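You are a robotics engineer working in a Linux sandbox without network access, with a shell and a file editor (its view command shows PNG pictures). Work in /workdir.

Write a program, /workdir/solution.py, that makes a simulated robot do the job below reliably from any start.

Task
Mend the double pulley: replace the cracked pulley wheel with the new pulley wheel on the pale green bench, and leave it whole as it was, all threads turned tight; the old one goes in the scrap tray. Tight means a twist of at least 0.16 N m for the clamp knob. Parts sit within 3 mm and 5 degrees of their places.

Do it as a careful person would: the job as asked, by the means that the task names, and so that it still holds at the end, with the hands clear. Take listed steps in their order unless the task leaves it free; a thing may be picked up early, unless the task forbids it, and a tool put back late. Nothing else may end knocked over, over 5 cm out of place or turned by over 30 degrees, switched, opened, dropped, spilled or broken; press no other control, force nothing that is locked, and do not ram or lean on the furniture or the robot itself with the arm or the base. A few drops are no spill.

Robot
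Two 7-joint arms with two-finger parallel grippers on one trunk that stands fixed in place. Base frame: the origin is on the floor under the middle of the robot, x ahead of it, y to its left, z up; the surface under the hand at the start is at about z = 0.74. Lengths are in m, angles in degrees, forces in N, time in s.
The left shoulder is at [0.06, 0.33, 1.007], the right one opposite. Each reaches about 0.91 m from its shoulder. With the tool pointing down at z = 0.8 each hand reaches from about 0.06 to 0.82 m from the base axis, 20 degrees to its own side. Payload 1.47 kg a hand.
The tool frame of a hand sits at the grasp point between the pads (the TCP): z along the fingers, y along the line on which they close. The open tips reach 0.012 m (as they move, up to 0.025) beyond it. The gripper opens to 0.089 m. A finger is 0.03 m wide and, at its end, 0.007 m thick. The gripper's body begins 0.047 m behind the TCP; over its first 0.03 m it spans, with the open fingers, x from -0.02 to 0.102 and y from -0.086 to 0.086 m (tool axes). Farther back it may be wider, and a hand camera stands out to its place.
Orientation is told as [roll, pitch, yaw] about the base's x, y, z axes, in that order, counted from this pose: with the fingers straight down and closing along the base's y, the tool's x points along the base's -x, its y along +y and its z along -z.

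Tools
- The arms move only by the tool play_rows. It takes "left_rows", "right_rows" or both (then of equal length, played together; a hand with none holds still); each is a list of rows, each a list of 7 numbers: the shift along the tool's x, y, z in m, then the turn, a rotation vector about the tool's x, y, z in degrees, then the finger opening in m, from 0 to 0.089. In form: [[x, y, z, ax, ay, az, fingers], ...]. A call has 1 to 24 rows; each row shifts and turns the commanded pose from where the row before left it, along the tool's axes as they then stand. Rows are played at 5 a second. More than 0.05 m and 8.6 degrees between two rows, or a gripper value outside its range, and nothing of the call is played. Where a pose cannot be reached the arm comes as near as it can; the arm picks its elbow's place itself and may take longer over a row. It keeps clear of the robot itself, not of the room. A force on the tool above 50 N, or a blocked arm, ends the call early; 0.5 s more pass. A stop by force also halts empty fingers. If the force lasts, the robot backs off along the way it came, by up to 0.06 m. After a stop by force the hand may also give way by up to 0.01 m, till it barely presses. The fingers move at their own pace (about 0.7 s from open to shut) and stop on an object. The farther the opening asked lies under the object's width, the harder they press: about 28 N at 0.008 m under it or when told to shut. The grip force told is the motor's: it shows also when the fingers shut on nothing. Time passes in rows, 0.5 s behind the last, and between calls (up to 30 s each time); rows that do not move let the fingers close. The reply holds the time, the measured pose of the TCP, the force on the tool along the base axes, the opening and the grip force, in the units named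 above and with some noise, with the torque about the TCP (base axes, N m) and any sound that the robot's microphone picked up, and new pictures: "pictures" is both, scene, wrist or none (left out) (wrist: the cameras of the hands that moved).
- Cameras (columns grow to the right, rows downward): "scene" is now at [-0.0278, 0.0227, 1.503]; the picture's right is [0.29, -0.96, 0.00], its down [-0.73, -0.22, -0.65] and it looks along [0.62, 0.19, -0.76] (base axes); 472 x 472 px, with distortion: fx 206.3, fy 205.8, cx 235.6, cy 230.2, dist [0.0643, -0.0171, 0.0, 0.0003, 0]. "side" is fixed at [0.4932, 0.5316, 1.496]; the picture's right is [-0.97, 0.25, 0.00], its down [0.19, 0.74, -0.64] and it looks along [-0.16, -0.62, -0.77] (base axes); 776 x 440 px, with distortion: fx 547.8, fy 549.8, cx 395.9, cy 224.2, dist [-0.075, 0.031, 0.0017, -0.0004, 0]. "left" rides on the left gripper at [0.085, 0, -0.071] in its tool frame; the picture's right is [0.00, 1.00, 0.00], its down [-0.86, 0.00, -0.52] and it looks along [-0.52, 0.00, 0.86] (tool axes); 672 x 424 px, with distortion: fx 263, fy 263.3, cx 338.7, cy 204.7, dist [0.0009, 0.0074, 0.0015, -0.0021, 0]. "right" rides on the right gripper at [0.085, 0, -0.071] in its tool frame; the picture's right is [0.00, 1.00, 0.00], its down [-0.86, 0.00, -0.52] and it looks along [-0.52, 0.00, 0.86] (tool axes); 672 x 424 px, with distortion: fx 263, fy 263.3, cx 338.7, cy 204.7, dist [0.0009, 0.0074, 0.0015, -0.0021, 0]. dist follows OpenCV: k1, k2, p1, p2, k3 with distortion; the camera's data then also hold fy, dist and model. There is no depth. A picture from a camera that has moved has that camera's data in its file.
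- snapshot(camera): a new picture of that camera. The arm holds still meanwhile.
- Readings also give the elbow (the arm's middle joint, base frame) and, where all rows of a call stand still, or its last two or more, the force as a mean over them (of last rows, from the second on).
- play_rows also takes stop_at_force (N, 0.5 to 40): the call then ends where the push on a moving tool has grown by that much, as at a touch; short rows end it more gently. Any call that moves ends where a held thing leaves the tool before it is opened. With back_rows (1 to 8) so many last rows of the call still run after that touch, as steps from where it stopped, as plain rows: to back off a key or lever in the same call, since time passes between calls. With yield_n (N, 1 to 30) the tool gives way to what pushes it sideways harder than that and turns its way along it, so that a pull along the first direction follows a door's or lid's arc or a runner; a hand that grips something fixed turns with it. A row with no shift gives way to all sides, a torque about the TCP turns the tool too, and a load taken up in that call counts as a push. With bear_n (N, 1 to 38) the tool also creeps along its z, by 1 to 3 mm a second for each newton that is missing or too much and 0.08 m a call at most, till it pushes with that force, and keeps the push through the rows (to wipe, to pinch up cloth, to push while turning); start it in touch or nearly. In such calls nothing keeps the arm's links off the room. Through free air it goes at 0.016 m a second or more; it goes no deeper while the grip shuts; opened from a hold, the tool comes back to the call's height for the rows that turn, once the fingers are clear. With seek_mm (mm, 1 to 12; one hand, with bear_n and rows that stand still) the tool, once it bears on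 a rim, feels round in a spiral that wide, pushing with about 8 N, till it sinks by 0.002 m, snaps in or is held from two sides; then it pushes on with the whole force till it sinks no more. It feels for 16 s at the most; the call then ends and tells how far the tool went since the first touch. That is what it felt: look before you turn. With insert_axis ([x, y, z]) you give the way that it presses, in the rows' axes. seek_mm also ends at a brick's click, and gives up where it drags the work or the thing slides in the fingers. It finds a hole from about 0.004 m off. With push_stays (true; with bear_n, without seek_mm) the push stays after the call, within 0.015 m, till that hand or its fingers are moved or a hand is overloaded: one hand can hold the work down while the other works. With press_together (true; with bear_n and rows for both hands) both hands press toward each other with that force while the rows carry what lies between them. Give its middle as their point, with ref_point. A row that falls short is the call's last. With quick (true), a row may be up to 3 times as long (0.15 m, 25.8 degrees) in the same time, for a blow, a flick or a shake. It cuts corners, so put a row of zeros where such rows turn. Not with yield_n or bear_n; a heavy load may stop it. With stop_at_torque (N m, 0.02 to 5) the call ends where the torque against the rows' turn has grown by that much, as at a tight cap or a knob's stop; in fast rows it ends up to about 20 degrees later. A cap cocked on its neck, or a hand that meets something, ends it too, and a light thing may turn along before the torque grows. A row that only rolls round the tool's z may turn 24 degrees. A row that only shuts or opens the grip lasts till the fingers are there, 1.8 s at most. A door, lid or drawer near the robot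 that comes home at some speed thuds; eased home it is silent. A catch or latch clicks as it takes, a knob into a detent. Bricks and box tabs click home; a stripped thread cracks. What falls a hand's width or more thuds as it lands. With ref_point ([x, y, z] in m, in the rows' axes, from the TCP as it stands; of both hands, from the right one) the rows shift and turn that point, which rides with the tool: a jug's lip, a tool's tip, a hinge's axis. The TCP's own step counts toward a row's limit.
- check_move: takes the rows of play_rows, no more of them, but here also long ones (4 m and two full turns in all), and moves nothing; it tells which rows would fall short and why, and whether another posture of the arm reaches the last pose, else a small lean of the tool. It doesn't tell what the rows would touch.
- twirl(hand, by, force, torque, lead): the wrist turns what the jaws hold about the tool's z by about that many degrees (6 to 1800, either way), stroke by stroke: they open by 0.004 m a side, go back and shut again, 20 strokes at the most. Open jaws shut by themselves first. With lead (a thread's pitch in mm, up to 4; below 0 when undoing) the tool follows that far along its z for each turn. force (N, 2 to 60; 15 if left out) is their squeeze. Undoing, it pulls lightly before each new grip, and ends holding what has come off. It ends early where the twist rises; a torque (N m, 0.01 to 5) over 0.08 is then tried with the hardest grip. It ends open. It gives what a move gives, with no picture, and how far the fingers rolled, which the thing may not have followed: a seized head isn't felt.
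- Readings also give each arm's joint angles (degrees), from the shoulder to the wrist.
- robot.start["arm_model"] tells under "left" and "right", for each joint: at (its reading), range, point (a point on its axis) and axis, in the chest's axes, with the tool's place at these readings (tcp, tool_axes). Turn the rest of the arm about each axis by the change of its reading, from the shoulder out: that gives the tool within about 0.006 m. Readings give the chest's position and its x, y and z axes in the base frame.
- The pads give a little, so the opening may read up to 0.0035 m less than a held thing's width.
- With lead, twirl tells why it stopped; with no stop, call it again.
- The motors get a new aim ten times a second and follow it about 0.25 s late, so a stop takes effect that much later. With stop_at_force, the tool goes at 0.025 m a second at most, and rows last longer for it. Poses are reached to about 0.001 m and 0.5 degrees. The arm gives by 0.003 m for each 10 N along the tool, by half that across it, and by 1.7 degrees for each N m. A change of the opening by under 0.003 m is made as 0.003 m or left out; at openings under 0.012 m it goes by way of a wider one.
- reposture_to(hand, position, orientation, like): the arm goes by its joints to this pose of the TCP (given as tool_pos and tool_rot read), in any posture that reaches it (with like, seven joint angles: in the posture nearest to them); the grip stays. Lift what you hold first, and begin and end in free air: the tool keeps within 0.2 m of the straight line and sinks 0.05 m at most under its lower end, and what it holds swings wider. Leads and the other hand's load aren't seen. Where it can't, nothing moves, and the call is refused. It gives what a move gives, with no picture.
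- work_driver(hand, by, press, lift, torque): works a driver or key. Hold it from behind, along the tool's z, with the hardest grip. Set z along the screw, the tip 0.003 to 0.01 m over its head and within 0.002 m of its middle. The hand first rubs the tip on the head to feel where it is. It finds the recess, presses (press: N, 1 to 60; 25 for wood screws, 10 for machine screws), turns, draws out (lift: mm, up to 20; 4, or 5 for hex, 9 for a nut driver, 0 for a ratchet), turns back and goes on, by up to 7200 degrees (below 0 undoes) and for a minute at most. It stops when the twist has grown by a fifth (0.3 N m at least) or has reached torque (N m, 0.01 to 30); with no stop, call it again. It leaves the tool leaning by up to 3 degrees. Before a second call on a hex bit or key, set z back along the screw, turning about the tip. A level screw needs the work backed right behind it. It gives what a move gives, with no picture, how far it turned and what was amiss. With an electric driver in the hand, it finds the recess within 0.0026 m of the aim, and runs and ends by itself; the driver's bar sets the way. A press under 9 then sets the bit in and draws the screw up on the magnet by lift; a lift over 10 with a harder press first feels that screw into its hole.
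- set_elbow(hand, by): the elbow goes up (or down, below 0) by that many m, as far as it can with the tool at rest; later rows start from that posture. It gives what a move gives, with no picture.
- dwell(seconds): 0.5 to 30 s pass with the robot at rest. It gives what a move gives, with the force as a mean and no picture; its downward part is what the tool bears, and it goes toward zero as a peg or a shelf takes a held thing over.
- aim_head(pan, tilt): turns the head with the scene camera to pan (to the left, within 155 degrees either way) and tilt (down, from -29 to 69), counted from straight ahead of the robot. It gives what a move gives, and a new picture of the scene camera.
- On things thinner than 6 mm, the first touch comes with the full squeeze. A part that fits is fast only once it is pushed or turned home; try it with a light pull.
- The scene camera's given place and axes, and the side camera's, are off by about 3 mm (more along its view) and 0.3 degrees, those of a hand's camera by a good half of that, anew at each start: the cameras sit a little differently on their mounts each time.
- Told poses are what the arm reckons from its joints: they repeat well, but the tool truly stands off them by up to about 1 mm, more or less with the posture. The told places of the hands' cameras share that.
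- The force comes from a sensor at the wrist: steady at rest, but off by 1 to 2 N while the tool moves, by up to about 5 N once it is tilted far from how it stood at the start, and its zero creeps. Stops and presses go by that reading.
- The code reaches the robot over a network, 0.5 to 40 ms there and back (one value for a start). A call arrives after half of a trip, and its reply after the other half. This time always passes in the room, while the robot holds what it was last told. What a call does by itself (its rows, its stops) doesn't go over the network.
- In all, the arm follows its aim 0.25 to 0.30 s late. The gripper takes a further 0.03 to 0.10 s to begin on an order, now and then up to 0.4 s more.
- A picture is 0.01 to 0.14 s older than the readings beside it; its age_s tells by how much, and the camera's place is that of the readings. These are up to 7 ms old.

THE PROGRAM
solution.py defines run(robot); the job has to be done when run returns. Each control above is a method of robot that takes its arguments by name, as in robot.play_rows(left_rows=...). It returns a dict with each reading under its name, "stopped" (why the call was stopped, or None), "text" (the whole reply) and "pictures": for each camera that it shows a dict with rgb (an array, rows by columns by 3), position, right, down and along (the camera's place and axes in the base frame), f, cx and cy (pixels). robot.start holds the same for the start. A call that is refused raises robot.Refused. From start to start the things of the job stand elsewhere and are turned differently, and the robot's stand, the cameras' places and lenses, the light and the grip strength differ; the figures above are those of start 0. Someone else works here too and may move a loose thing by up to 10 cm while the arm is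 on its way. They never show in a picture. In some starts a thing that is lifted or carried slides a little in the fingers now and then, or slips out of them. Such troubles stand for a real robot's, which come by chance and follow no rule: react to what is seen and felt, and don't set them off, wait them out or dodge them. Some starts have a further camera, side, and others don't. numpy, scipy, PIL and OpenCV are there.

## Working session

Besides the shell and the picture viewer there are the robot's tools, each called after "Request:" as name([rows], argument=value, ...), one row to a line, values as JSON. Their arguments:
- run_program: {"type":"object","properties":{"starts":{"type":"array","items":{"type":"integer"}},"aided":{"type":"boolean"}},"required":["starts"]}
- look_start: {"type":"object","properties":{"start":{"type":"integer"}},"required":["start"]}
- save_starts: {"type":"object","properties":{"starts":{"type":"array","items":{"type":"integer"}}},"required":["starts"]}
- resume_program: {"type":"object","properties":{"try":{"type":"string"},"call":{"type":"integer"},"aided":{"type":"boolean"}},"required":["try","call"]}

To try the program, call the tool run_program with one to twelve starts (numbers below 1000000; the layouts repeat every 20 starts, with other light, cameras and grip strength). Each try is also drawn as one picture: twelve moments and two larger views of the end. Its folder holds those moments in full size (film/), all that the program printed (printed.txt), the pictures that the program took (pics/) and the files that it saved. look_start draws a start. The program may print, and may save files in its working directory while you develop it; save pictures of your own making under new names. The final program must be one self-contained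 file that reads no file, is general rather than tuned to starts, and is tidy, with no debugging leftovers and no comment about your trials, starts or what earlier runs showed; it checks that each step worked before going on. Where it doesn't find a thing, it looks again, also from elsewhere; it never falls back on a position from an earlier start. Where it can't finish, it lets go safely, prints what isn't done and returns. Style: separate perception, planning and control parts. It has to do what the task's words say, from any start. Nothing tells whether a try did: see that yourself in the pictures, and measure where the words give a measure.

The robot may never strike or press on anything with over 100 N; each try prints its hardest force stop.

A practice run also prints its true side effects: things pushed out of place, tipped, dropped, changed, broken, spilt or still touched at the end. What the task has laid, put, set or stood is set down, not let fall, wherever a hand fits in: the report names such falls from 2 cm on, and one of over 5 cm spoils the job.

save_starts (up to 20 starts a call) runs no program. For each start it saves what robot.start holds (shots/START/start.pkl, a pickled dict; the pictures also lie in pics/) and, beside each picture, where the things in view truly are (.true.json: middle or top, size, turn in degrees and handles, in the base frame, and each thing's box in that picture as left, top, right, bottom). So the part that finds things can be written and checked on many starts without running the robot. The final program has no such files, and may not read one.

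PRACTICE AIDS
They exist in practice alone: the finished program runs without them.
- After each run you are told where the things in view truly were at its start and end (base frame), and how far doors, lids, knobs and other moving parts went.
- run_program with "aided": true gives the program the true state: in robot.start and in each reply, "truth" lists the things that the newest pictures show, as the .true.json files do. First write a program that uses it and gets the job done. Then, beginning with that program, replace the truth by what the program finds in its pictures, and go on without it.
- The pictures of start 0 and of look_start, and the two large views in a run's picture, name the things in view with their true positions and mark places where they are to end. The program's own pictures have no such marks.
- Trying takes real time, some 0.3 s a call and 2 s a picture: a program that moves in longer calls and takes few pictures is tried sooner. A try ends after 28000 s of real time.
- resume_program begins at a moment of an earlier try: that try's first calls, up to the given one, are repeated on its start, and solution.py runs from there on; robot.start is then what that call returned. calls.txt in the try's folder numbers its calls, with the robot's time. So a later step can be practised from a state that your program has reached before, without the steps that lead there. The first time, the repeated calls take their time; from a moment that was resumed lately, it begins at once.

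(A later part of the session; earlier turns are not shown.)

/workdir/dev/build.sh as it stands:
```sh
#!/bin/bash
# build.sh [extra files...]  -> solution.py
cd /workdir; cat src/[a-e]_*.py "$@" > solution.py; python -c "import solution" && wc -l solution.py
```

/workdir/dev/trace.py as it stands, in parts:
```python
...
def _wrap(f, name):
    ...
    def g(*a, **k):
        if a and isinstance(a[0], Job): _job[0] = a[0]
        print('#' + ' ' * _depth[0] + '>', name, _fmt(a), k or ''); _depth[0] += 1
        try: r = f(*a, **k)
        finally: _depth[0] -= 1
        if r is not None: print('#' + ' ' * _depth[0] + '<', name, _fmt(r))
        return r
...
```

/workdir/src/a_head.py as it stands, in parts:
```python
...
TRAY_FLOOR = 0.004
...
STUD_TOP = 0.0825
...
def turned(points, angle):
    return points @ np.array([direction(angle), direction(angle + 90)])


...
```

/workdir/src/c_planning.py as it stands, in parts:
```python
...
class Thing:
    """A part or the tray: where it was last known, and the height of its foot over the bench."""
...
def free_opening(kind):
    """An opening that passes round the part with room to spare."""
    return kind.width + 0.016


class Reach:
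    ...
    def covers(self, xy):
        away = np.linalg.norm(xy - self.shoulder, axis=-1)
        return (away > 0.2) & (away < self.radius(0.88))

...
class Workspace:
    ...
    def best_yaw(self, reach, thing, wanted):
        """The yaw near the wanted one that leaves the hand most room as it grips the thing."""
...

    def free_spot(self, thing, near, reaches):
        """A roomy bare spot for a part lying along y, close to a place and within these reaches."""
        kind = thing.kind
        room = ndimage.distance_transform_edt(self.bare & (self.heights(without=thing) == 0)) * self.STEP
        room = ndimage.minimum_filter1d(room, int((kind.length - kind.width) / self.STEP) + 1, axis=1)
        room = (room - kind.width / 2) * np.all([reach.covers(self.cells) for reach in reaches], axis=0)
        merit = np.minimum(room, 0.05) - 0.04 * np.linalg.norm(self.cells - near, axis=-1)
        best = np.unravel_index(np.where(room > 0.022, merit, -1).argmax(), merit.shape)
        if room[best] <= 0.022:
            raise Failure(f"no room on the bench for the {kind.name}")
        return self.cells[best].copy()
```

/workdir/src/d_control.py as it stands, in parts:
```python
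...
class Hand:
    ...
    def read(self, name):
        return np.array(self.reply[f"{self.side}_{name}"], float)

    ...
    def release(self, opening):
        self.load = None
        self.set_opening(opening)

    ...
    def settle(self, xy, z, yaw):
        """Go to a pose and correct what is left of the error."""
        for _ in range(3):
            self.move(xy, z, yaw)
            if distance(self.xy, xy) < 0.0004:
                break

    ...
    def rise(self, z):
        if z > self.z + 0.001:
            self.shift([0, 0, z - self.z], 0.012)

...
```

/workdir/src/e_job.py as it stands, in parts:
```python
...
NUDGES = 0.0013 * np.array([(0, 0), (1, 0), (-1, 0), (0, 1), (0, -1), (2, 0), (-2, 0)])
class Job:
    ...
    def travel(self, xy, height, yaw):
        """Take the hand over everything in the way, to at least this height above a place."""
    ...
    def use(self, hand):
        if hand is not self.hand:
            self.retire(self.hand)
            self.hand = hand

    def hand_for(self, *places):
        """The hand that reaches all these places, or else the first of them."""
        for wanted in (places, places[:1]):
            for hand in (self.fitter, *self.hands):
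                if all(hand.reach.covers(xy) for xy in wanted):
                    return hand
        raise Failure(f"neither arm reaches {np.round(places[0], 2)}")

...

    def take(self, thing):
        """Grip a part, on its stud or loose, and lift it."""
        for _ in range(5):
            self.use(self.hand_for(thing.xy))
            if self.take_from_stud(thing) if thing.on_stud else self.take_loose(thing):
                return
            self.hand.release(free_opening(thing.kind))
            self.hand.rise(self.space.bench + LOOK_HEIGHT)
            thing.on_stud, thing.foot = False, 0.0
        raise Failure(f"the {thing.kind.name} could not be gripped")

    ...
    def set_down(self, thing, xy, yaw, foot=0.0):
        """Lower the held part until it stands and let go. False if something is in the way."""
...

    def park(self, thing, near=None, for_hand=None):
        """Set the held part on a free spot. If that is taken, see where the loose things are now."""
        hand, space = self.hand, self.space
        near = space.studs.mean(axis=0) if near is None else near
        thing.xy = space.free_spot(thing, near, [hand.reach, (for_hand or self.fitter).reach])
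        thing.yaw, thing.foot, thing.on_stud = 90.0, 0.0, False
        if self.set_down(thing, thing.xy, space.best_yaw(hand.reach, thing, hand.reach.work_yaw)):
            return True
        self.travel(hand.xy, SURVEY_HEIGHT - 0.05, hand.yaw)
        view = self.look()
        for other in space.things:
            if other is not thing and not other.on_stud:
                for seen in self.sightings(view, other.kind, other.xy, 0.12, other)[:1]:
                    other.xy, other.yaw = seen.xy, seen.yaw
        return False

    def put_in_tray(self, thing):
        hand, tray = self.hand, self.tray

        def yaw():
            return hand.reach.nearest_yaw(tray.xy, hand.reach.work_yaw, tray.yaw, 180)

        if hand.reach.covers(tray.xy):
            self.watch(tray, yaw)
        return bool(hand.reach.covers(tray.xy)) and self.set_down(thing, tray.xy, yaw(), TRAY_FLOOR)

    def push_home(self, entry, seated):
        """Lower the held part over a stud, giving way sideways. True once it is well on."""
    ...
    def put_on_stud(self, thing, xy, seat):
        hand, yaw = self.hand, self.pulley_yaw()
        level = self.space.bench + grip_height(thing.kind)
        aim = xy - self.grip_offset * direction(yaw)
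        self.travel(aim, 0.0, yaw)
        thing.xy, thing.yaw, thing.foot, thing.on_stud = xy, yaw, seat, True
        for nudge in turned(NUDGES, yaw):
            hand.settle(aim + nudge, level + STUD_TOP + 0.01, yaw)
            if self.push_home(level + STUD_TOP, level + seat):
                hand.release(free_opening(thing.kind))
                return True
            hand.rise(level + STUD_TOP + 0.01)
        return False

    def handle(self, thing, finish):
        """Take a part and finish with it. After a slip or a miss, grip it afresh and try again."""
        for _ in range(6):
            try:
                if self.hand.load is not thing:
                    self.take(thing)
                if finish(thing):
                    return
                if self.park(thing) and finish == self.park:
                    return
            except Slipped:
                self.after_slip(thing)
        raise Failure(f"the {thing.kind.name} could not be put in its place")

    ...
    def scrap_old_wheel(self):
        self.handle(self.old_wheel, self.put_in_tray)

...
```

Request:
run_program(starts=[2])

```text
start 2: the program ran to its end; ended at 290 s after 156 calls; force stops 0; side effects: none; picture: runs/011_start2/film.png
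truly, at the start (base frame, m): cover plate middle [0.57, 0.08, 0.802], turned -90.0 degrees; pulley wheel middle [0.57, 0.12, 0.779], turned -90.0 degrees; pulley wheel middle [0.727, 0.301, 0.749], turned 54.0 degrees; clamp knob middle [0.57, 0.12, 0.817], turned -90.0 degrees; clamp knob middle [0.57, 0.04, 0.817], turned -90.0 degrees; cracked pulley wheel middle [0.57, 0.04, 0.779], turned -90.0 degrees; scrap tray top [0.515, -0.141, 0.744], turned -68.0 degrees; scrap tray middle [0.515, -0.141, 0.755], turned -68.0 degrees; ribbed roller middle [0.452, -0.275, 0.768], turned -90.0 degrees; ribbed roller middle [0.53, -0.275, 0.768], turned -90.0 degrees; smooth roller middle [0.608, -0.275, 0.768], turned -90.0 degrees; knobbly roller middle [0.452, -0.345, 0.768], turned -90.0 degrees; knobbly roller middle [0.53, -0.345, 0.768], turned -90.0 degrees; leaflet middle [0.746, 0.015, 0.873], turned -86.0 degrees; ribbed roller middle [0.608, -0.345, 0.768], turned -90.0 degrees; ribbed roller middle [0.452, -0.415, 0.768], turned -90.0 degrees
truly, at the end (base frame, m): cover plate middle [0.57, 0.08, 0.802], turned -90.0 degrees; pulley wheel middle [0.57, 0.12, 0.779], turned -90.0 degrees; pulley wheel middle [0.727, 0.301, 0.749], turned 54.0 degrees; clamp knob middle [0.57, 0.12, 0.817], turned -90.0 degrees; clamp knob middle [0.57, 0.04, 0.825], turned 89.0 degrees; cracked pulley wheel middle [0.57, 0.04, 0.779], turned -90.0 degrees; scrap tray top [0.515, -0.141, 0.744], turned -68.0 degrees; ribbed roller middle [0.452, -0.415, 0.768], turned -90.0 degrees; knobbly roller middle [0.452, -0.345, 0.768], turned -90.0 degrees; ribbed roller middle [0.452, -0.275, 0.768], turned -90.0 degrees; keeper rail middle [0.37, -0.58, 0.747], turned -92.0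 degrees; knobbly roller middle [0.53, -0.415, 0.768], turned -90.0 degrees; knobbly roller middle [0.53, -0.345, 0.768], turned -90.0 degrees; keeper rail middle [0.422, -0.58, 0.747], turned -88.0 degrees; ribbed roller middle [0.53, -0.275, 0.768], turned -90.0 degrees; knobbly roller middle [0.608, -0.415, 0.768], turned -90.0 degrees
                                                                                                                                                                                                                                                                                                                                                                                                                                                                                                                                                                                                                                                                                                                                                                                                                                                                                                                                                                                                                                                                                                                                                                                                                                                                                                                                                                                                                                                                                                                                                                                                                                                                                                                                                                                                                                                                                                                                                                                                                                                                                                                                           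                                                                                                                                                                                                                                                                                                                                                                                                                                                       .
```

```bash
cd /workdir && cut -c1-230 runs/011_start2/printed.txt | awk 'NR<=62 || NR>=88 && NR<=112'; tail -n 14 runs/011_start2/printed.txt | cut -c1-200
```

```text
#> survey (.) 
# > retire (.,.) 
1 play t_rows=11 t 3.8 [0.3305, -0.4191, 1.0315] [0.1, -0.1, -40.1] F [-0.2, 0.2, -0.1] T 0.01 w 0.0888 J [-23, -141]  
2 play t_rows=4 t 5.1 [0.4202, 0.3301, 1.03] [-0.3, -0.1, 20.0] F [0.1, 0.2, 0.1] T 0.01 w 0.0888 J [-51, -130]  
3 play t_rows=1 ctures=wrist t 5.9 [0.42, 0.3298, 1.0302] [-0.2, -0.1, 19.9] F [-0.1, 0.01, 0.04] T 0.0 w 0.0888 J [-51, -130]  
# > find_studs (.,0.7400) 
# < find_studs [[0.5682 0.1159] [0.5683 0.0341]]
# > sightings (.,.,new pulley wheel) 
# < sightings ([[0.7252 0.297 ] y0 s0.99])
# > sightings (.,.,scrap tray) 
# < sightings ()
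# > sightings (.,.,new pulley wheel) 
# < sightings ([[0.733  0.2979] y0 s0.99])
# > sightings (.,.,scrap tray) 
# < sightings ([[ 0.5196 -0.1466] y111 s0.66])
# > sightings (.,.,new pulley wheel) 
# < sightings ([[0.7247 0.2982] y0 s0.99])
# > sightings (.,.,scrap tray) 
# < sightings ([[ 0.512  -0.1459] y112 s0.90])
# > sightings (.,.,new pulley wheel) 
# < sightings ()
# > sightings (.,.,scrap tray) 
# < sightings ([[ 0.5145 -0.1421] y111 s0.89])
# > sightings (.,.,new pulley wheel) 
# < sightings ()
# > sightings (.,.,scrap tray) 
# < sightings ([[ 0.5113 -0.1399] y112 s0.90])
4 play t_rows=8 t 13.7 [0.4203, 0.0995, 1.0298] [0.2, 0.2, 0.0] F [-0.3, -0.1, 0.2] T 0.0 w 0.0888 J [-56, -134]  
5 play t_rows=1 ctures=wrist t 14.5 [0.4203, 0.0999, 1.0297] [0.2, 0.2, 0.1] F [-0.07, 0.05, 0.15] T -0.01 w 0.0888 J [-56, -134]  
# > sightings (.,.,new pulley wheel) 
# < sightings ()
# > sightings (.,.,scrap tray) 
# < sightings ([[ 0.5128 -0.145 ] y111 s0.90])
6 play t_rows=8 t 17.6 [0.4203, -0.1204, 1.0294] [0.0, 0.0, 0.1] F [0.5, 0.1, 0.2] T 0.0 w 0.0888 J [-53, -142]  
7 play t_rows=1 ctures=wrist t 18.4 [0.4195, -0.1204, 1.0286] [-0.1, 0.0, 0.0] F [0.26, 0.13, -0.09] T -0.01 w 0.0888 J [-53, -142]  
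# > sightings (.,.,new pulley wheel) 
# < sightings ([[0.7247 0.2994] y0 s0.83])
# > sightings (.,.,scrap tray) 
# < sightings ([[ 0.5133 -0.1441] y111 s0.88])
#> measure_pulley (.) 
# > touch (.,[0.5682 0.1159],0.0870,90.0700) 
#  > route (.,(0.4195,-0.1204,0.0000),(0.5682,0.1159,90.0700),0.0888,None) 
#  < route (([ 0.5682  0.1159 90.07  ]),0.8593)
8 play t_rows=13 t 22.5 [0.5685, 0.1155, 0.8773] [-0.2, -0.2, 90.1] F [-0.1, -0.3, -0.3] T -0.02 w 0.0888 J [-66, -93]  
9 set_ hand=left by=0.2 t 24.1 [0.5687, 0.116, 0.878] [-0.3, -0.3, 90.0] F [0.0, 0.2, 0.0] T -0.01 w 0.0888 J [-16, -72]  SHORT
10 play t_rows=2 t 25.6 [0.5682, 0.1162, 0.8781] [-0.1, -0.2, 90.0] F [0.08, 0.0, -0.1] T 0.0 w 0.0 J [-16, -72]  
11 play t_rows=1 t 26.3 [0.5685, 0.1162, 0.8737] [-0.1, -0.2, 90.0] F [0.0, 0.0, 0.0] T 0.0 w 0.0 J [-16, -72]  
12 play t_rows=1 t 27.1 [0.5684, 0.116, 0.874] [-0.2, 0.3, 90.0] F [0.2, 0.2, 0.0] T 0.0 w 0.0 J [-16, -72]  
13 play t_rows=24 _force=3 t 31.9 [0.5681, 0.1151, 0.8518] [0.3, 0.4, 90.0] F [-0.6, 0.1, 0.6] T 0.01 w 0.0 J [-15, -73] STOP stopped in row 22 (left hand): the force on the tool changed by as much as was asked; the commanded  
# < touch -0.0002
14 play t_rows=2 t 32.9 [0.5682, 0.1153, 0.8672] [0.2, 0.4, 90.0] F [-0.2, 0.2, -0.3] T -0.01 w 0.0 J [-15, -72]  
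15 play t_rows=2 t 34.4 [0.5682, 0.1152, 0.8671] [0.2, 0.4, 90.0] F [-0.08, 0.05, -0.23] T -0.01 w 0.0701 J [-15, -72]  
16 play t_rows=8 t 36.6 [0.5685, 0.1156, 0.8606] [-0.1, -0.2, 37.1] F [-0.1, 0.1, 0.0] T 0.0 w 0.0701 J [-6, -122]  
17 play t_rows=1 ctures=wrist t 37.3 [0.5688, 0.116, 0.8607] [-0.1, -0.2, 37.3] F [0.05, 0.16, 0.01] T 0.0 w 0.0701 J [-6, -122]  
18 play t_rows=8 t 39.5 [0.5683, 0.1156, 0.9277] [0.0, -0.1, 97.1] F [-0.1, -0.1, -0.2] T -0.01 w 0.0701 J [-16, -64]  
19 play t_rows=1 ctures=wrist t 40.2 [0.5682, 0.1158, 0.9273] [0.0, -0.1, 96.9] F [0.07, 0.09, 0.0] T 0.0 w 0.0701 J [-16, -64]  
20 play t_rows=5 t 41.9 [0.568, 0.1169, 0.8617] [0.2, -0.3, 127.6] F [0.0, 0.2, -0.2] T 0.0 w 0.0701 J [-19, -36]  
21 play t_rows=1 ctures=wrist t 42.6 [0.5681, 0.1166, 0.8622] [0.2, -0.3, 127.4] F [0.13, 0.09, -0.17] T -0.01 w 0.0701 J [-19, -36]  
22 play t_rows=12 t 45.6 [0.5683, 0.1146, 0.8621] [0.3, 0.1, -143.0] F [0.0, 0.1, -0.1] T 0.0 w 0.0701 J [-34, 48]  
23 play t_rows=1 ctures=wrist t 46.3 [0.5683, 0.1148, 0.862] [0.3, 0.1, -142.9] F [0.05, 0.14, -0.12] T 0.0 w 0.0701 J [-34, 48]  
24 play t_rows=3 t 47.5 [0.569, 0.0345, 0.8624] [-0.2, 0.0, -142.8] F [0.1, 0.1, 0.1] T -0.01 w 0.0701 J [-30, 56]  
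25 play t_rows=1 ctures=wrist t 48.3 [0.5677, 0.0338, 0.8621] [-0.1, -0.1, -142.8] F [0.12, 0.05, -0.01] T -0.01 w 0.0701 J [-30, 56]  
43 play t_rows=2 t 73.2 [0.5697, 0.0396, 0.8391] [-0.6, -0.1, -151.4] F [0.0, 0.0, -0.68] T 0.0 w 0.0439 J [-31, 46]  
44 play t_rows=8 t 75.3 [0.5695, 0.0396, 0.8395] [0.5, 0.1, 28.2] F [0.3, 0.2, -0.1] T 0.01 w 0.0439 J [2, -121]  
45 play t_rows=2 t 76.6 [0.5694, 0.0395, 0.839] [0.5, 0.0, 28.5] F [-0.32, -0.32, -0.03] T 0.0 w 0.0276 J [1, -121]  
46 play t_rows=8 t 78.8 [0.5705, 0.0404, 0.8396] [0.1, -0.2, -151.5] F [2.1, 0.5, -0.1] T 0.01 w 0.0276 J [-32, 44]  
47 play t_rows=2 t 79.9 [0.5695, 0.0401, 0.8397] [-0.3, 0.0, -151.5] F [0.49, -0.01, -0.21] T 0.0 w 0.0439 J [-32, 45]  
48 play t_rows=8 t 82.2 [0.5696, 0.0396, 0.84] [0.3, 0.0, 28.2] F [0.0, 0.1, -0.2] T -0.02 w 0.0439 J [0, -122]  
49 play t_rows=2 t 83.3 [0.5695, 0.0398, 0.8404] [0.3, 0.0, 28.2] F [-0.29, 0.87, 0.55] T -0.02 w 0.0276 J [0, -122]  
50 play t_rows=8 t 85.4 [0.5703, 0.0403, 0.841] [0.1, -0.2, -151.2] F [2.5, 1.7, -0.3] T -0.03 w 0.0276 J [-31, 45]  
51 play t_rows=2 t 86.6 [0.5698, 0.04, 0.8405] [-0.4, 0.0, -151.6] F [0.5, 0.27, -0.27] T -0.02 w 0.0439 J [-31, 45]  
52 play t_rows=8 t 88.7 [0.5699, 0.0404, 0.8403] [0.2, -0.1, 27.9] F [0.3, 0.1, -0.2] T -0.02 w 0.0439 J [1, -122]  
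53 play t_rows=2 t 89.9 [0.5692, 0.0396, 0.8411] [0.1, -0.1, 28.4] F [0.52, -0.82, 0.08] T -0.05 w 0.0276 J [1, -121]  
54 play t_rows=8 t 92.0 [0.5706, 0.0405, 0.8417] [0.0, -0.1, -151.4] F [2.6, -0.6, -0.2] T -0.02 w 0.0276 J [-32, 45]  
55 play t_rows=2 t 93.1 [0.5693, 0.0394, 0.8417] [-0.2, 0.0, -151.7] F [0.83, -0.25, -0.18] T -0.01 w 0.0439 J [-32, 45]  
56 play t_rows=8 t 95.3 [0.5695, 0.0393, 0.8419] [0.5, 0.1, 28.2] F [0.2, 0.1, -0.3] T -0.01 w 0.0439 J [2, -121]  
57 play t_rows=2 t 96.4 [0.5695, 0.0398, 0.8417] [0.5, 0.2, 28.2] F [0.05, 0.49, 0.05] T -0.03 w 0.0276 J [2, -121]  
58 play t_rows=8 t 98.6 [0.5705, 0.0404, 0.8423] [0.1, -0.2, -151.5] F [2.6, 0.5, -0.1] T -0.04 w 0.0276 J [-31, 45]  
59 play t_rows=2 t 99.7 [0.5695, 0.0402, 0.8421] [-0.4, 0.0, -151.5] F [0.57, 0.12, -0.1] T -0.01 w 0.0439 J [-31, 45]  
60 play t_rows=8 t 101.8 [0.5697, 0.0388, 0.8426] [0.4, -0.2, 28.2] F [-0.1, -0.4, 0.0] T -0.01 w 0.0439 J [0, -122]  
61 play t_rows=2 t 103.0 [0.5696, 0.0398, 0.8428] [0.4, -0.2, 28.2] F [0.31, -0.53, 0.01] T -0.03 w 0.0276 J [0, -122]  
62 play t_rows=8 t 105.1 [0.5704, 0.0403, 0.8434] [0.1, -0.2, -151.6] F [1.9, 0.9, 0.1] T 0.01 w 0.0276 J [-32, 44]  
63 play t_rows=2 t 106.3 [0.5696, 0.0397, 0.843] [-0.4, -0.1, -151.5] F [0.61, 0.2, -0.41] T -0.01 w 0.0439 J [-32, 45]  
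64 play t_rows=8 t 108.4 [0.5695, 0.0399, 0.8428] [0.4, 0.1, 28.2] F [-0.3, -0.3, -0.4] T -0.01 w 0.0439 J [2, -121]  
65 play t_rows=2 t 109.8 [0.5696, 0.0398, 0.8434] [0.3, 0.1, 28.2] F [-0.02, -0.27, 0.01] T -0.02 w 0.0276 J [2, -121]  
66 play t_rows=8 t 111.9 [0.5704, 0.0404, 0.844] [0.0, 0.0, -151.5] F [3.1, -0.3, 0.0] T -0.02 w 0.0276 J [-32, 45]  
67 play t_rows=2 t 113.0 [0.5695, 0.0402, 0.8441] [-0.5, 0.1, -151.5] F [0.63, 0.06, -0.19] T -0.01 w 0.0439 J [-32, 45]  
       [ 0.7071, -0.7071],
       [ 0.7934, -0.6088],
       [ 0.866 , -0.5   ],
       [ 0.9239, -0.3827],
       [ 0.9659, -0.2588],
       [ 0.9914, -0.1305]]), top=0.021, bottom=0.021))), xy=array([0.6254, 0.0753]), yaw=29.25, foot=0.0, on_stud=False)}
#      < sightings ([[0.6266 0.0755] y39 s0.80])
#     < search [[0.6266 0.0755] y39 s0.80]
Stopped: the clamp knob does not come to rest. Not done: take off the knobs, the plate and the spacer; lay the cracked wheel in the tray; fit the new wheel; put back the spacer and the plate; screw bo
#> clear_hands (.) 
# > retire (.,.) 
156 play t_rows=5 t 289.8 [0.33, 0.4194, 1.0299] [0.1, 0.4, 39.9] F [0.1, 0.1, 0.0] T -0.03 w 0.0888 J [-24, -141]  
cpu 32.906423945
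                                                                                                                                                                                                        
```

```bash
cd /workdir && sed -i "s/_fmt(a), k or '')/_fmt(a), _fmt(list(k.values())) if k else '')/" dev/trace.py; grep -v "^   \|sightings\|glimpse" runs/011_start2/printed.txt | cut -c1-260 | awk '/calibrate|cracked_side/{print} /^7[7-9] |^8[0-9] |^9[0-5] /{f=1} /^96 /{f=0} f'
```

```text
# > calibrate ((.,.,.,.,.,.,.,.),[[0.5682 0.1159] [0.5683 0.0341]],0.7398) 
# < calibrate ([ 0.0009  0.0002  0.004   0.0683 -0.261   0.028 ],[[0.5698 0.1201] [0.5697 0.0402]])
# > cracked_side ((.,.,.,.,.,.,.,.),[[0.5698 0.1201] [0.5697 0.0402]],0.7398) 
# < cracked_side 1
77 play t_rows=2 t 129.7 [0.5695, 0.0396, 0.8463] [0.4, 0.1, 28.3] F [-0.97, 0.15, 0.99] T -0.02 w 0.0276 J [2, -121]  
78 play t_rows=8 t 131.8 [0.5704, 0.0404, 0.8469] [0.1, -0.1, -151.2] F [1.6, 1.3, 2.4] T 0.01 w 0.0276 J [-32, 45]  
79 play t_rows=2 t 132.9 [0.5695, 0.0401, 0.8459] [-0.5, 0.0, -151.8] F [0.63, 0.24, 0.33] T -0.01 w 0.0439 J [-32, 45]  
80 play t_rows=8 t 135.1 [0.5695, 0.0397, 0.8464] [0.3, -0.1, 28.2] F [0.0, 0.1, -0.2] T -0.01 w 0.0439 J [0, -122]  
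81 play t_rows=2 t 136.2 [0.5696, 0.0398, 0.8463] [0.3, -0.1, 28.2] F [0.0, -0.18, -0.05] T -0.02 w 0.0281 J [0, -122]  
82 play t_rows=8 t 138.6 [0.5706, 0.0403, 0.8471] [0.1, -0.2, -151.4] F [2.6, 1.0, -0.1] T -0.04 w 0.0281 J [-30, 46]  
83 play t_rows=8 _force=7 t 139.8 [0.5706, 0.0403, 0.8471] [0.1, -0.2, -151.2] F [1.0, 0.4, -0.3] T 0.02 w 0.0276 J [-30, 46] STOP stopped in row 3 (left hand): the force on the tool changed by as much as was asked; the commanded p 
84 play t_rows=2 t 140.9 [0.5695, 0.0401, 0.847] [-0.3, -0.1, -151.7] F [0.16, -0.01, -0.09] T -0.01 w 0.0439 J [-30, 46]  
85 play t_rows=1 t 141.6 [0.5695, 0.04, 0.8459] [-0.4, -0.1, -151.7] F [0.1, 0.1, 0.0] T -0.01 w 0.0439 J [-30, 46]  
86 play t_rows=8 t 143.8 [0.5696, 0.0396, 0.8459] [0.0, -0.3, 27.9] F [0.2, -0.2, 0.4] T 0.0 w 0.0439 J [4, -121]  
87 play t_rows=2 t 145.3 [0.5696, 0.0399, 0.846] [0.1, -0.3, 28.4] F [-0.23, 0.38, 0.12] T -0.01 w 0.0276 J [3, -120]  
88 play t_rows=8 t 147.5 [0.5701, 0.0402, 0.8465] [0.2, -0.1, -151.6] F [0.9, -0.1, 0.3] T 0.01 w 0.0276 J [-29, 46]  
89 play t_rows=2 t 148.6 [0.5701, 0.0402, 0.8465] [0.2, -0.1, -151.6] F [0.12, -0.09, -0.08] T -0.01 w 0.0439 J [-29, 46]  
90 play t_rows=8 t 150.7 [0.5699, 0.0394, 0.8463] [0.0, -0.3, 28.0] F [-0.2, -0.1, -0.1] T -0.02 w 0.0439 J [2, -121]  
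91 play t_rows=2 t 151.9 [0.5698, 0.0399, 0.8466] [0.0, -0.3, 28.1] F [-0.23, 0.43, 0.2] T -0.04 w 0.0276 J [2, -121]  
92 play t_rows=8 t 154.2 [0.5698, 0.0399, 0.8474] [0.0, 0.2, -151.6] F [0.1, -0.1, -0.1] T -0.01 w 0.0276 J [-30, 46]  
93 play t_rows=8 _force=7 t 156.4 [0.5701, 0.0399, 0.8634] [0.0, 0.2, -151.7] F [0.0, -0.1, -0.3] T -0.01 w 0.0276 J [-30, 46]  
# > handle (.,<clamp knob [0.5697 0.0402] y208 f0.0741 stud>,.) 
#  > park (.,<clamp knob [0.5697 0.0402] y208 f0.0741 stud>) 
#   > free_spot (.,<clamp knob [0.5697 0.0402] y208 f0.0741 stud>,[0.5698 0.0802],(.,.)) 
#   < free_spot [0.464 0.082]
#   > best_yaw (.,.,<clamp knob [0.464 0.082] y90 f0.0000 >,90) 
#   < best_yaw 90.0000
#   > set_down (.,<clamp knob [0.464 0.082] y90 f0.0000 >,[0.464 0.082],90.0000) 
#    > route (.,(0.5701,0.0399,208.3000),(0.4640,0.0820,90.0000),0.0276,<clamp knob [0.464 0.082] y90 f0.0000 >) 
#    < route (([ 0.464  0.082 90.   ]),0.8795)
94 play t_rows=2 t 157.3 [0.5701, 0.0398, 0.8656] [0.0, 0.2, -151.7] F [0.0, -0.1, -0.2] T -0.01 w 0.0161 J [-30, 46] STOP stopped in row 1 (left hand): the held thing left the tool; the commanded pose is now the measured o 
95 dwel econds=0.5 t 158.3 [0.5702, 0.0398, 0.8655] [0.0, 0.2, -151.7] F [0.03, -0.03, -0.16] T -0.01 w 0.0161 J [-30, 46]  
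#  > after_slip (.,<clamp knob [0.464 0.082] y90 f0.0000 >) 
The clamp knob slipped out of the fingers.
```

View /workdir/runs/011_start2/map.png

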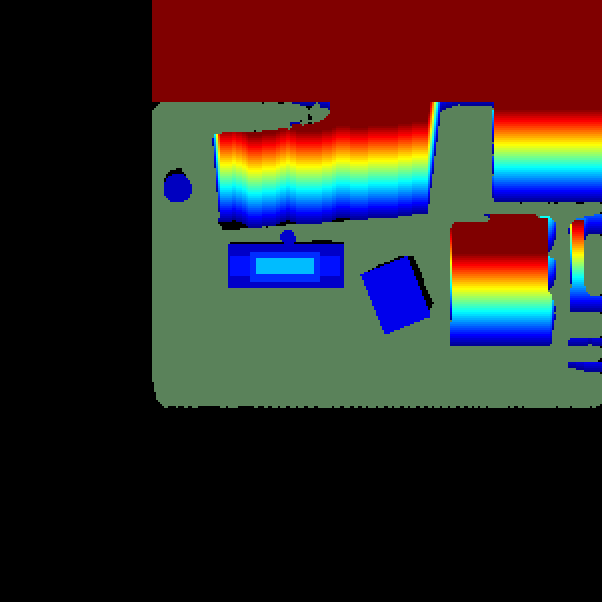

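```bash
cd /workdir && python - <<'E'
p='src/e_job.py'; s=open(p).read()
def rep(a,b):
    global s
    assert s.count(a)==1,(a,s.count(a)); s=s.replace(a,b)
rep('''    def take(self, thing):
        """Grip a part, on its stud or loose, and lift it."""
        for _ in range(5):
            self.use(self.hand_for(thing.xy))''','''    def take(self, thing, goal):
        """Grip a part, on its stud or loose, and lift it; if possible with a hand that reaches the goal."""
        for _ in range(5):
            self.use(self.hand_for(thing.xy, goal.xy))''')
rep('''        thing.xy = space.free_spot(thing, near, [hand.reach, (for_hand or self.fitter).reach])
        thing.yaw, thing.foot, thing.on_stud = 90.0, 0.0, False
        if self.set_down(thing, thing.xy, space.best_yaw(hand.reach, thing, hand.reach.work_yaw)):''','''        spot = space.free_spot(thing, near, [hand.reach, (for_hand or self.fitter).reach])
        yaw = space.best_yaw(hand.reach, Thing(thing.kind, spot, 90.0), hand.reach.work_yaw)
        if self.set_down(thing, spot, yaw):''')
rep('''        return bool(hand.reach.covers(tray.xy)) and self.set_down(thing, tray.xy, yaw(), TRAY_FLOOR)
''','''        if hand.reach.covers(tray.xy):
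            return self.set_down(thing, tray.xy, yaw(), TRAY_FLOOR)
        self.park(thing, for_hand=self.hand_for(tray.xy))
        return False
''')
rep('''        self.travel(aim, 0.0, yaw)
        thing.xy, thing.yaw, thing.foot, thing.on_stud = xy, yaw, seat, True
        for nudge in turned(NUDGES, yaw):
            hand.settle(aim + nudge, level + STUD_TOP + 0.01, yaw)
            if self.push_home(level + STUD_TOP, level + seat):
                hand.release(free_opening(thing.kind))
                return True
            hand.rise(level + STUD_TOP + 0.01)
        return False

    def handle(self, thing, finish):''','''        if hand is self.fitter:
            self.travel(aim, 0.0, yaw)
            thing.xy, thing.yaw, thing.foot, thing.on_stud = xy, yaw, seat, True
            for nudge in turned(NUDGES, yaw):
                hand.settle(aim + nudge, level + STUD_TOP + 0.01, yaw)
                if self.push_home(level + STUD_TOP, level + seat):
                    hand.release(free_opening(thing.kind))
                    return True
                hand.rise(level + STUD_TOP + 0.01)
        self.park(thing)
        return False

    def handle(self, thing, finish, goal=None):''')
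rep('''                    self.take(thing)
                if finish(thing):
                    return
                if self.park(thing) and finish == self.park:
                    return
''','''                    self.take(thing, goal or thing)
                if finish(thing):
                    return
''')
rep('self.handle(self.old_wheel, self.put_in_tray)','self.handle(self.old_wheel, self.put_in_tray, self.tray)')
rep('''    def park(self, thing, near=None, for_hand=None):''','''    def park(self, thing, for_hand=None):''')
rep('''        near = space.studs.mean(axis=0) if near is None else near
''','')
rep('space.free_spot(thing, near, [','space.free_spot(thing, [')
open(p,'w').write(s)
p='src/c_planning.py'; s=open(p).read()
rep('def free_spot(self, thing, near, reaches)','def free_spot(self, thing, reaches)')
rep('close to a place and within','close to the pulley and within')
rep('self.cells - near, axis','self.cells - self.studs.mean(axis=0), axis')
open(p,'w').write(s)
E
cat > dev/rep.py <<'E'
import sys,glob,re
for run in sorted(sum([glob.glob('runs/%s*'%a) for a in sys.argv[1:]],[]),key=lambda r:(r[:8],int(r.split('start')[1]))):
    L=open(run+'/printed.txt').read().split('\n'); print('==',run)
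    last=''
    for i,l in enumerate(L):
        if re.match(r'\d+ ',l):
            last=l
            if 'STOP' in l and 'as much as was asked' not in l and 'amount asked' not in l: print('  ',re.sub(r' F .*STOP stopped','',l)[:170])
        elif l.strip() not in('','.') and not l.startswith(('#','TRUTH','cpu')): print('  ',l[:200])
    print('   push_home',''.join('+' if 'True' in l else '-' for l in L if '< push_home' in l),'touch',[l.split()[-1] for l in L if '< touch' in l],'search',sum('> search' in l for l in L),'fail',[l.split()[2] for l in L if l.endswith('False') and 'push_home' not in l],'tight',[l.split()[-1][:4] for l in L if '< tighten' in l])
E
dev/build.sh dev/trace.py
```

```text
1110 solution.py
```

Request:
run_program(starts=[2,16])

```text
start 2: the program ran to its end; ended at 832 s after 531 calls; force stops 0; side effects: none; picture: runs/012_start2/film.png
truly, at the start (base frame, m): cover plate middle [0.57, 0.08, 0.802], turned -90.0 degrees; pulley wheel middle [0.57, 0.12, 0.779], turned -90.0 degrees; pulley wheel middle [0.727, 0.301, 0.749], turned 54.0 degrees; clamp knob middle [0.57, 0.12, 0.817], turned -90.0 degrees; clamp knob middle [0.57, 0.04, 0.817], turned -90.0 degrees; cracked pulley wheel middle [0.57, 0.04, 0.779], turned -90.0 degrees; scrap tray top [0.515, -0.141, 0.744], turned -68.0 degrees; scrap tray middle [0.515, -0.141, 0.755], turned -68.0 degrees; ribbed roller middle [0.452, -0.275, 0.768], turned -90.0 degrees; ribbed roller middle [0.53, -0.275, 0.768], turned -90.0 degrees; smooth roller middle [0.608, -0.275, 0.768], turned -90.0 degrees; knobbly roller middle [0.452, -0.345, 0.768], turned -90.0 degrees; knobbly roller middle [0.53, -0.345, 0.768], turned -90.0 degrees; leaflet middle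 [0.746, 0.015, 0.873], turned -86.0 degrees; ribbed roller middle [0.608, -0.345, 0.768], turned -90.0 degrees; ribbed roller middle [0.452, -0.415, 0.768], turned -90.0 degrees
truly, at the end (base frame, m): cover plate middle [0.57, 0.079, 0.802], turned -90.0 degrees; pulley wheel middle [0.57, 0.12, 0.779], turned -90.0 degrees; pulley wheel middle [0.57, 0.04, 0.779], turned -116.0 degrees; brass spacer middle [0.57, 0.04, 0.793], turned -91.0 degrees; clamp knob middle [0.57, 0.12, 0.817], turned -31.0 degrees; clamp knob middle [0.57, 0.04, 0.817], turned -30.0 degrees; cracked pulley wheel middle [0.514, -0.141, 0.753], turned -63.0 degrees; scrap tray top [0.515, -0.141, 0.744], turned -68.0 degrees; ribbed roller middle [0.452, -0.415, 0.768], turned -90.0 degrees; knobbly roller middle [0.452, -0.345, 0.768], turned -90.0 degrees; ribbed roller middle [0.452, -0.275, 0.768], turned -90.0 degrees; keeper rail middle [0.37, -0.58, 0.747], turned -92.0 degrees; knobbly roller middle [0.53, -0.415, 0.768], turned -90.0 degrees; keeper rail middle [0.422, -0.58, 0.747], turned -88.0 degrees; knobbly roller middle [0.53, -0.345, 0.768], turned -90.0 degrees; ribbed roller middle [0.53, -0.275, 0.768], turned -90.0 degrees
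truly, parts that move: door lever turns from 0 (shut) to 40 (open) degrees: -0 at the start, -0 to -0 on the way, -0 at the end; light switch rocker turns from -7 (shut) to 7 (open) degrees: 7 at the start, 7 to 7 on the way, 7 at the end
                                                                                                                                                                                                                                                                                                                                                                                                                                                                                                                                                                                                                                                                                                                                                                                                                                                                                                                                                                                                                                                                                                                                                                                                                                                                                                                                                                                                                                                                                                                                                                                                                                                                                                                                                                                                                                                                                                                                                                                                                                                                                                                                                                                                                                                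                                                                                                                                                                                                                                                                                                                                                  .

start 16: the program ran to its end; ended at 934 s after 638 calls; force stops 0; side effects: none; picture: runs/012_start16/film.png
truly, at the start (base frame, m): cover plate middle [0.57, 0.03, 0.802], turned -90.0 degrees; pulley wheel middle [0.57, 0.07, 0.779], turned -90.0 degrees; pulley wheel middle [0.491, 0.203, 0.749], turned 174.0 degrees; clamp knob middle [0.57, 0.07, 0.817], turned -90.0 degrees; clamp knob middle [0.57, -0.01, 0.817], turned -90.0 degrees; cracked pulley wheel middle [0.57, -0.01, 0.779], turned -90.0 degrees; scrap tray top [0.52, -0.197, 0.744], turned -76.0 degrees; ribbed roller middle [0.452, -0.325, 0.768], turned -90.0 degrees; scrap tray middle [0.52, -0.197, 0.755], turned -76.0 degrees; ribbed roller middle [0.53, -0.325, 0.768], turned -90.0 degrees; knobbly roller middle [0.452, -0.395, 0.768], turned -90.0 degrees; knobbly roller middle [0.53, -0.395, 0.768], turned -90.0 degrees; smooth roller middle [0.608, -0.325, 0.768], turned -90.0 degrees; ribbed roller middle [0.452, -0.465, 0.768], turned -90.0 degrees; ribbed roller middle [0.608, -0.395, 0.768], turned -90.0 degrees; knobbly roller middle [0.53, -0.465, 0.768], turned -90.0 degrees
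truly, at the end (base frame, m): cover plate middle [0.57, 0.03, 0.802], turned -90.0 degrees; pulley wheel middle [0.57, 0.07, 0.779], turned -90.0 degrees; brass spacer middle [0.57, 0.07, 0.793], turned -90.0 degrees; pulley wheel middle [0.57, -0.01, 0.779], turned 174.0 degrees; clamp knob middle [0.57, 0.07, 0.817], turned -31.0 degrees; clamp knob middle [0.57, -0.01, 0.817], turned -31.0 degrees; cracked pulley wheel middle [0.521, -0.201, 0.753], turned -81.0 degrees; scrap tray top [0.521, -0.197, 0.744], turned -76.0 degrees; knobbly roller middle [0.452, -0.395, 0.768], turned -90.0 degrees; ribbed roller middle [0.452, -0.465, 0.768], turned -90.0 degrees; ribbed roller middle [0.452, -0.325, 0.768], turned -90.0 degrees; knobbly roller middle [0.53, -0.395, 0.768], turned -90.0 degrees; knobbly roller middle [0.53, -0.465, 0.768], turned -90.0 degrees; ribbed roller middle [0.53, -0.325, 0.768], turned -90.0 degrees; keeper rail middle [0.37, -0.63, 0.747], turned -92.0 degrees; keeper rail middle [0.422, -0.63, 0.747], turned -88.0 degrees
truly, parts that move: light switch rocker turns from -7 (shut) to 7 (open) degrees: 7 at the start, 7 to 7 on the way, 7 at the end
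                                                                                                                                                                                                                                                                                                                                                                                                                                                                                                                                                                                                                                                                                                                                                                                                                                                                                                                                                                                                                                                                                                                                                                                                                                                                                                                                                                                                                                                                                                                                                                                                                                                                                                                                                                                                                                                                                                                                                                                                                                                                                                                                                                                                                                                                                                                                                                                                                                                                                                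                                                                                                  .
```

```bash
cd /workdir && python dev/rep.py 012; awk '/> tighten/{f=1} f{print} /< tighten/{if(f)exit}' runs/012_start2/printed.txt | cut -c1-150 | awk 'NR%2==0'; grep -A12 "> push_home" runs/012_start16/printed.txt | grep "_force" | cut -c1-130
```

```text
== runs/012_start2
   A clamp knob is down and tight, at 0.72 N m.
   A clamp knob is down and tight, at 0.64 N m.
   The pulley is mended.
   push_home +++++ touch ['0.0000', '-0.0007', '-0.0001', '0.0001'] search 0 fail [] tight ['0.72', '0.64']
== runs/012_start16
   A clamp knob is down and tight, at 0.76 N m.
   A clamp knob is down and tight, at 0.32 N m.
   The pulley is mended.
   push_home +++-------++ touch ['0.0003', '-0.0009', '-0.0004', '-0.0002'] search 0 fail ['put_on_stud'] tight ['0.75', '0.32']
393 play t_rows=1 t 634.1 [0.5695, 0.0399, 0.8398] [-0.1, -0.1, 42.3] F [-0.17, -0.14, -0.3] T -0.22 w 0.0276 J [18, -100]  
395 play t_rows=1 t 635.6 [0.5695, 0.0399, 0.8398] [-0.1, -0.1, 40.3] F [-0.13, -0.71, -0.16] T 0.23 w 0.0276 J [19, -102]  
397 play t_rows=1 t 637.1 [0.5695, 0.0399, 0.8398] [-0.1, -0.1, 38.2] F [0.24, -0.13, -0.2] T 0.25 w 0.0276 J [19, -104]  
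399 play t_rows=1 t 638.6 [0.5695, 0.0399, 0.8397] [-0.1, -0.1, 36.3] F [0.11, -0.25, -0.37] T 0.24 w 0.0276 J [20, -106]  
401 play t_rows=1 t 640.1 [0.5695, 0.0399, 0.8397] [-0.1, -0.1, 34.2] F [-0.1, -0.44, -0.14] T 0.27 w 0.0276 J [20, -108]  
403 play t_rows=1 t 641.5 [0.5695, 0.04, 0.8397] [-0.1, -0.1, 32.4] F [-0.16, -0.44, -0.22] T 0.29 w 0.0276 J [20, -110]  
405 play t_rows=1 t 643.0 [0.5695, 0.04, 0.8397] [-0.1, -0.1, 30.3] F [-0.02, -0.53, -0.06] T 0.22 w 0.0276 J [21, -112]  
407 play t_rows=1 t 644.5 [0.5696, 0.04, 0.8397] [-0.1, -0.1, 28.9] F [0.22, -0.81, -0.1] T 0.7 w 0.0281 J [21, -113]  
248 play t_rows=24 _force=5 t 404.0 [0.5703, -0.0099, 0.8071] [-0.2, -0.1, 90.1] F [-1.6, 1.0, 0.2] T 0.0 w 0.0576 J [0, -56]  
249 play t_rows=9 _force=5 t 406.7 [0.5703, -0.0102, 0.7929] [-0.2, -0.1, 90.1] F [-1.6, 1.1, 0.7] T 0.0 w 0.0576 J [1, -56] STOP 
267 play t_rows=24 _force=5 t 433.5 [0.5702, -0.0101, 0.8148] [0.1, -0.3, 90.4] F [-1.8, 1.6, 3.1] T 0.01 w 0.02 J [2, -55]  
284 play t_rows=18 _force=5 t 459.9 [0.5698, 0.0299, 0.8233] [-0.1, 0.1, 89.8] F [-3.2, 2.6, 4.0] T -0.07 w 0.034 J [1, -60]  
311 play t_rows=11 _force=5 t 495.8 [0.5703, -0.0107, 0.8544] [-0.1, 0.0, 90.1] F [-1.7, 1.5, 0.9] T 0.01 w 0.0276 J [3, -55] STOP
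315 play t_rows=5 _force=7 t 500.0 [0.5703, -0.0107, 0.8544] [-0.1, 0.0, 90.1] F [-1.5, 1.3, 0.7] T 0.01 w 0.0276 J [3, -55] STOP 
322 play t_rows=11 _force=5 t 506.7 [0.5709, -0.0091, 0.8621] [-0.1, -0.1, 90.1] F [-1.5, 1.2, 1.1] T 0.01 w 0.0276 J [3, -55] STO
326 play t_rows=9 _force=7 t 511.0 [0.5713, -0.0094, 0.8621] [-0.1, -0.1, 90.1] F [-1.5, 1.2, 1.2] T 0.01 w 0.0276 J [3, -55] STOP
333 play t_rows=11 _force=5 t 517.7 [0.57, -0.0111, 0.8611] [-0.1, 0.4, 90.1] F [-1.4, 1.4, 0.3] T 0.01 w 0.0276 J [3, -55] STOP s
337 play t_rows=8 _force=7 t 521.9 [0.5701, -0.0111, 0.8612] [-0.1, 0.4, 90.1] F [-1.9, 1.6, 0.4] T 0.01 w 0.0276 J [3, -55] STOP 
344 play t_rows=11 _force=5 t 528.7 [0.5688, -0.0108, 0.8622] [0.4, 0.0, 89.6] F [-1.5, 1.0, 0.9] T 0.01 w 0.0276 J [3, -55] STOP 
348 play t_rows=9 _force=7 t 533.8 [0.5701, -0.0105, 0.8544] [0.1, 0.0, 89.7] F [1.6, 0.2, 0.5] T -0.02 w 0.0276 J [4, -55] STOP s
352 play t_rows=5 _force=9 t 538.2 [0.5702, -0.0105, 0.8544] [0.1, 0.0, 89.7] F [-1.2, 1.4, 1.7] T 0.01 w 0.0276 J [4, -55] STOP s
359 play t_rows=10 _force=5 t 545.4 [0.5701, -0.0105, 0.8542] [0.1, 0.0, 89.7] F [-2.1, 1.5, 0.9] T 0.0 w 0.0276 J [4, -55] STOP s
363 play t_rows=5 _force=7 t 549.8 [0.5701, -0.0105, 0.8542] [0.1, 0.0, 89.7] F [-2.3, 1.6, 1.4] T 0.0 w 0.0276 J [4, -55] STOP st
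369 play t_rows=11 _force=5 t 557.3 [0.5706, -0.0077, 0.8622] [0.1, 0.0, 90.2] F [-2.0, 1.5, 1.2] T 0.01 w 0.0276 J [4, -55] STOP 
373 play t_rows=9 _force=7 t 561.6 [0.571, -0.0078, 0.8622] [0.1, 0.0, 90.2] F [-2.0, 1.4, 1.0] T 0.01 w 0.0276 J [4, -55] STOP st
380 play t_rows=11 _force=5 t 568.0 [0.5702, -0.0137, 0.8654] [0.1, 0.0, 90.1] F [-1.7, 1.3, 0.8] T 0.01 w 0.0276 J [4, -54] STOP 
406 play t_rows=10 _force=5 t 601.3 [0.5703, -0.0098, 0.8471] [0.1, -0.3, 90.1] F [-1.9, 0.7, 0.5] T -0.01 w 0.0276 J [5, -54] STO
523 play t_rows=10 _force=5 t 772.1 [0.5699, 0.0698, 0.8468] [0.0, -0.3, 89.5] F [-1.7, 1.3, 1.0] T 0.0 w 0.0276 J [8, -60] STOP s
```

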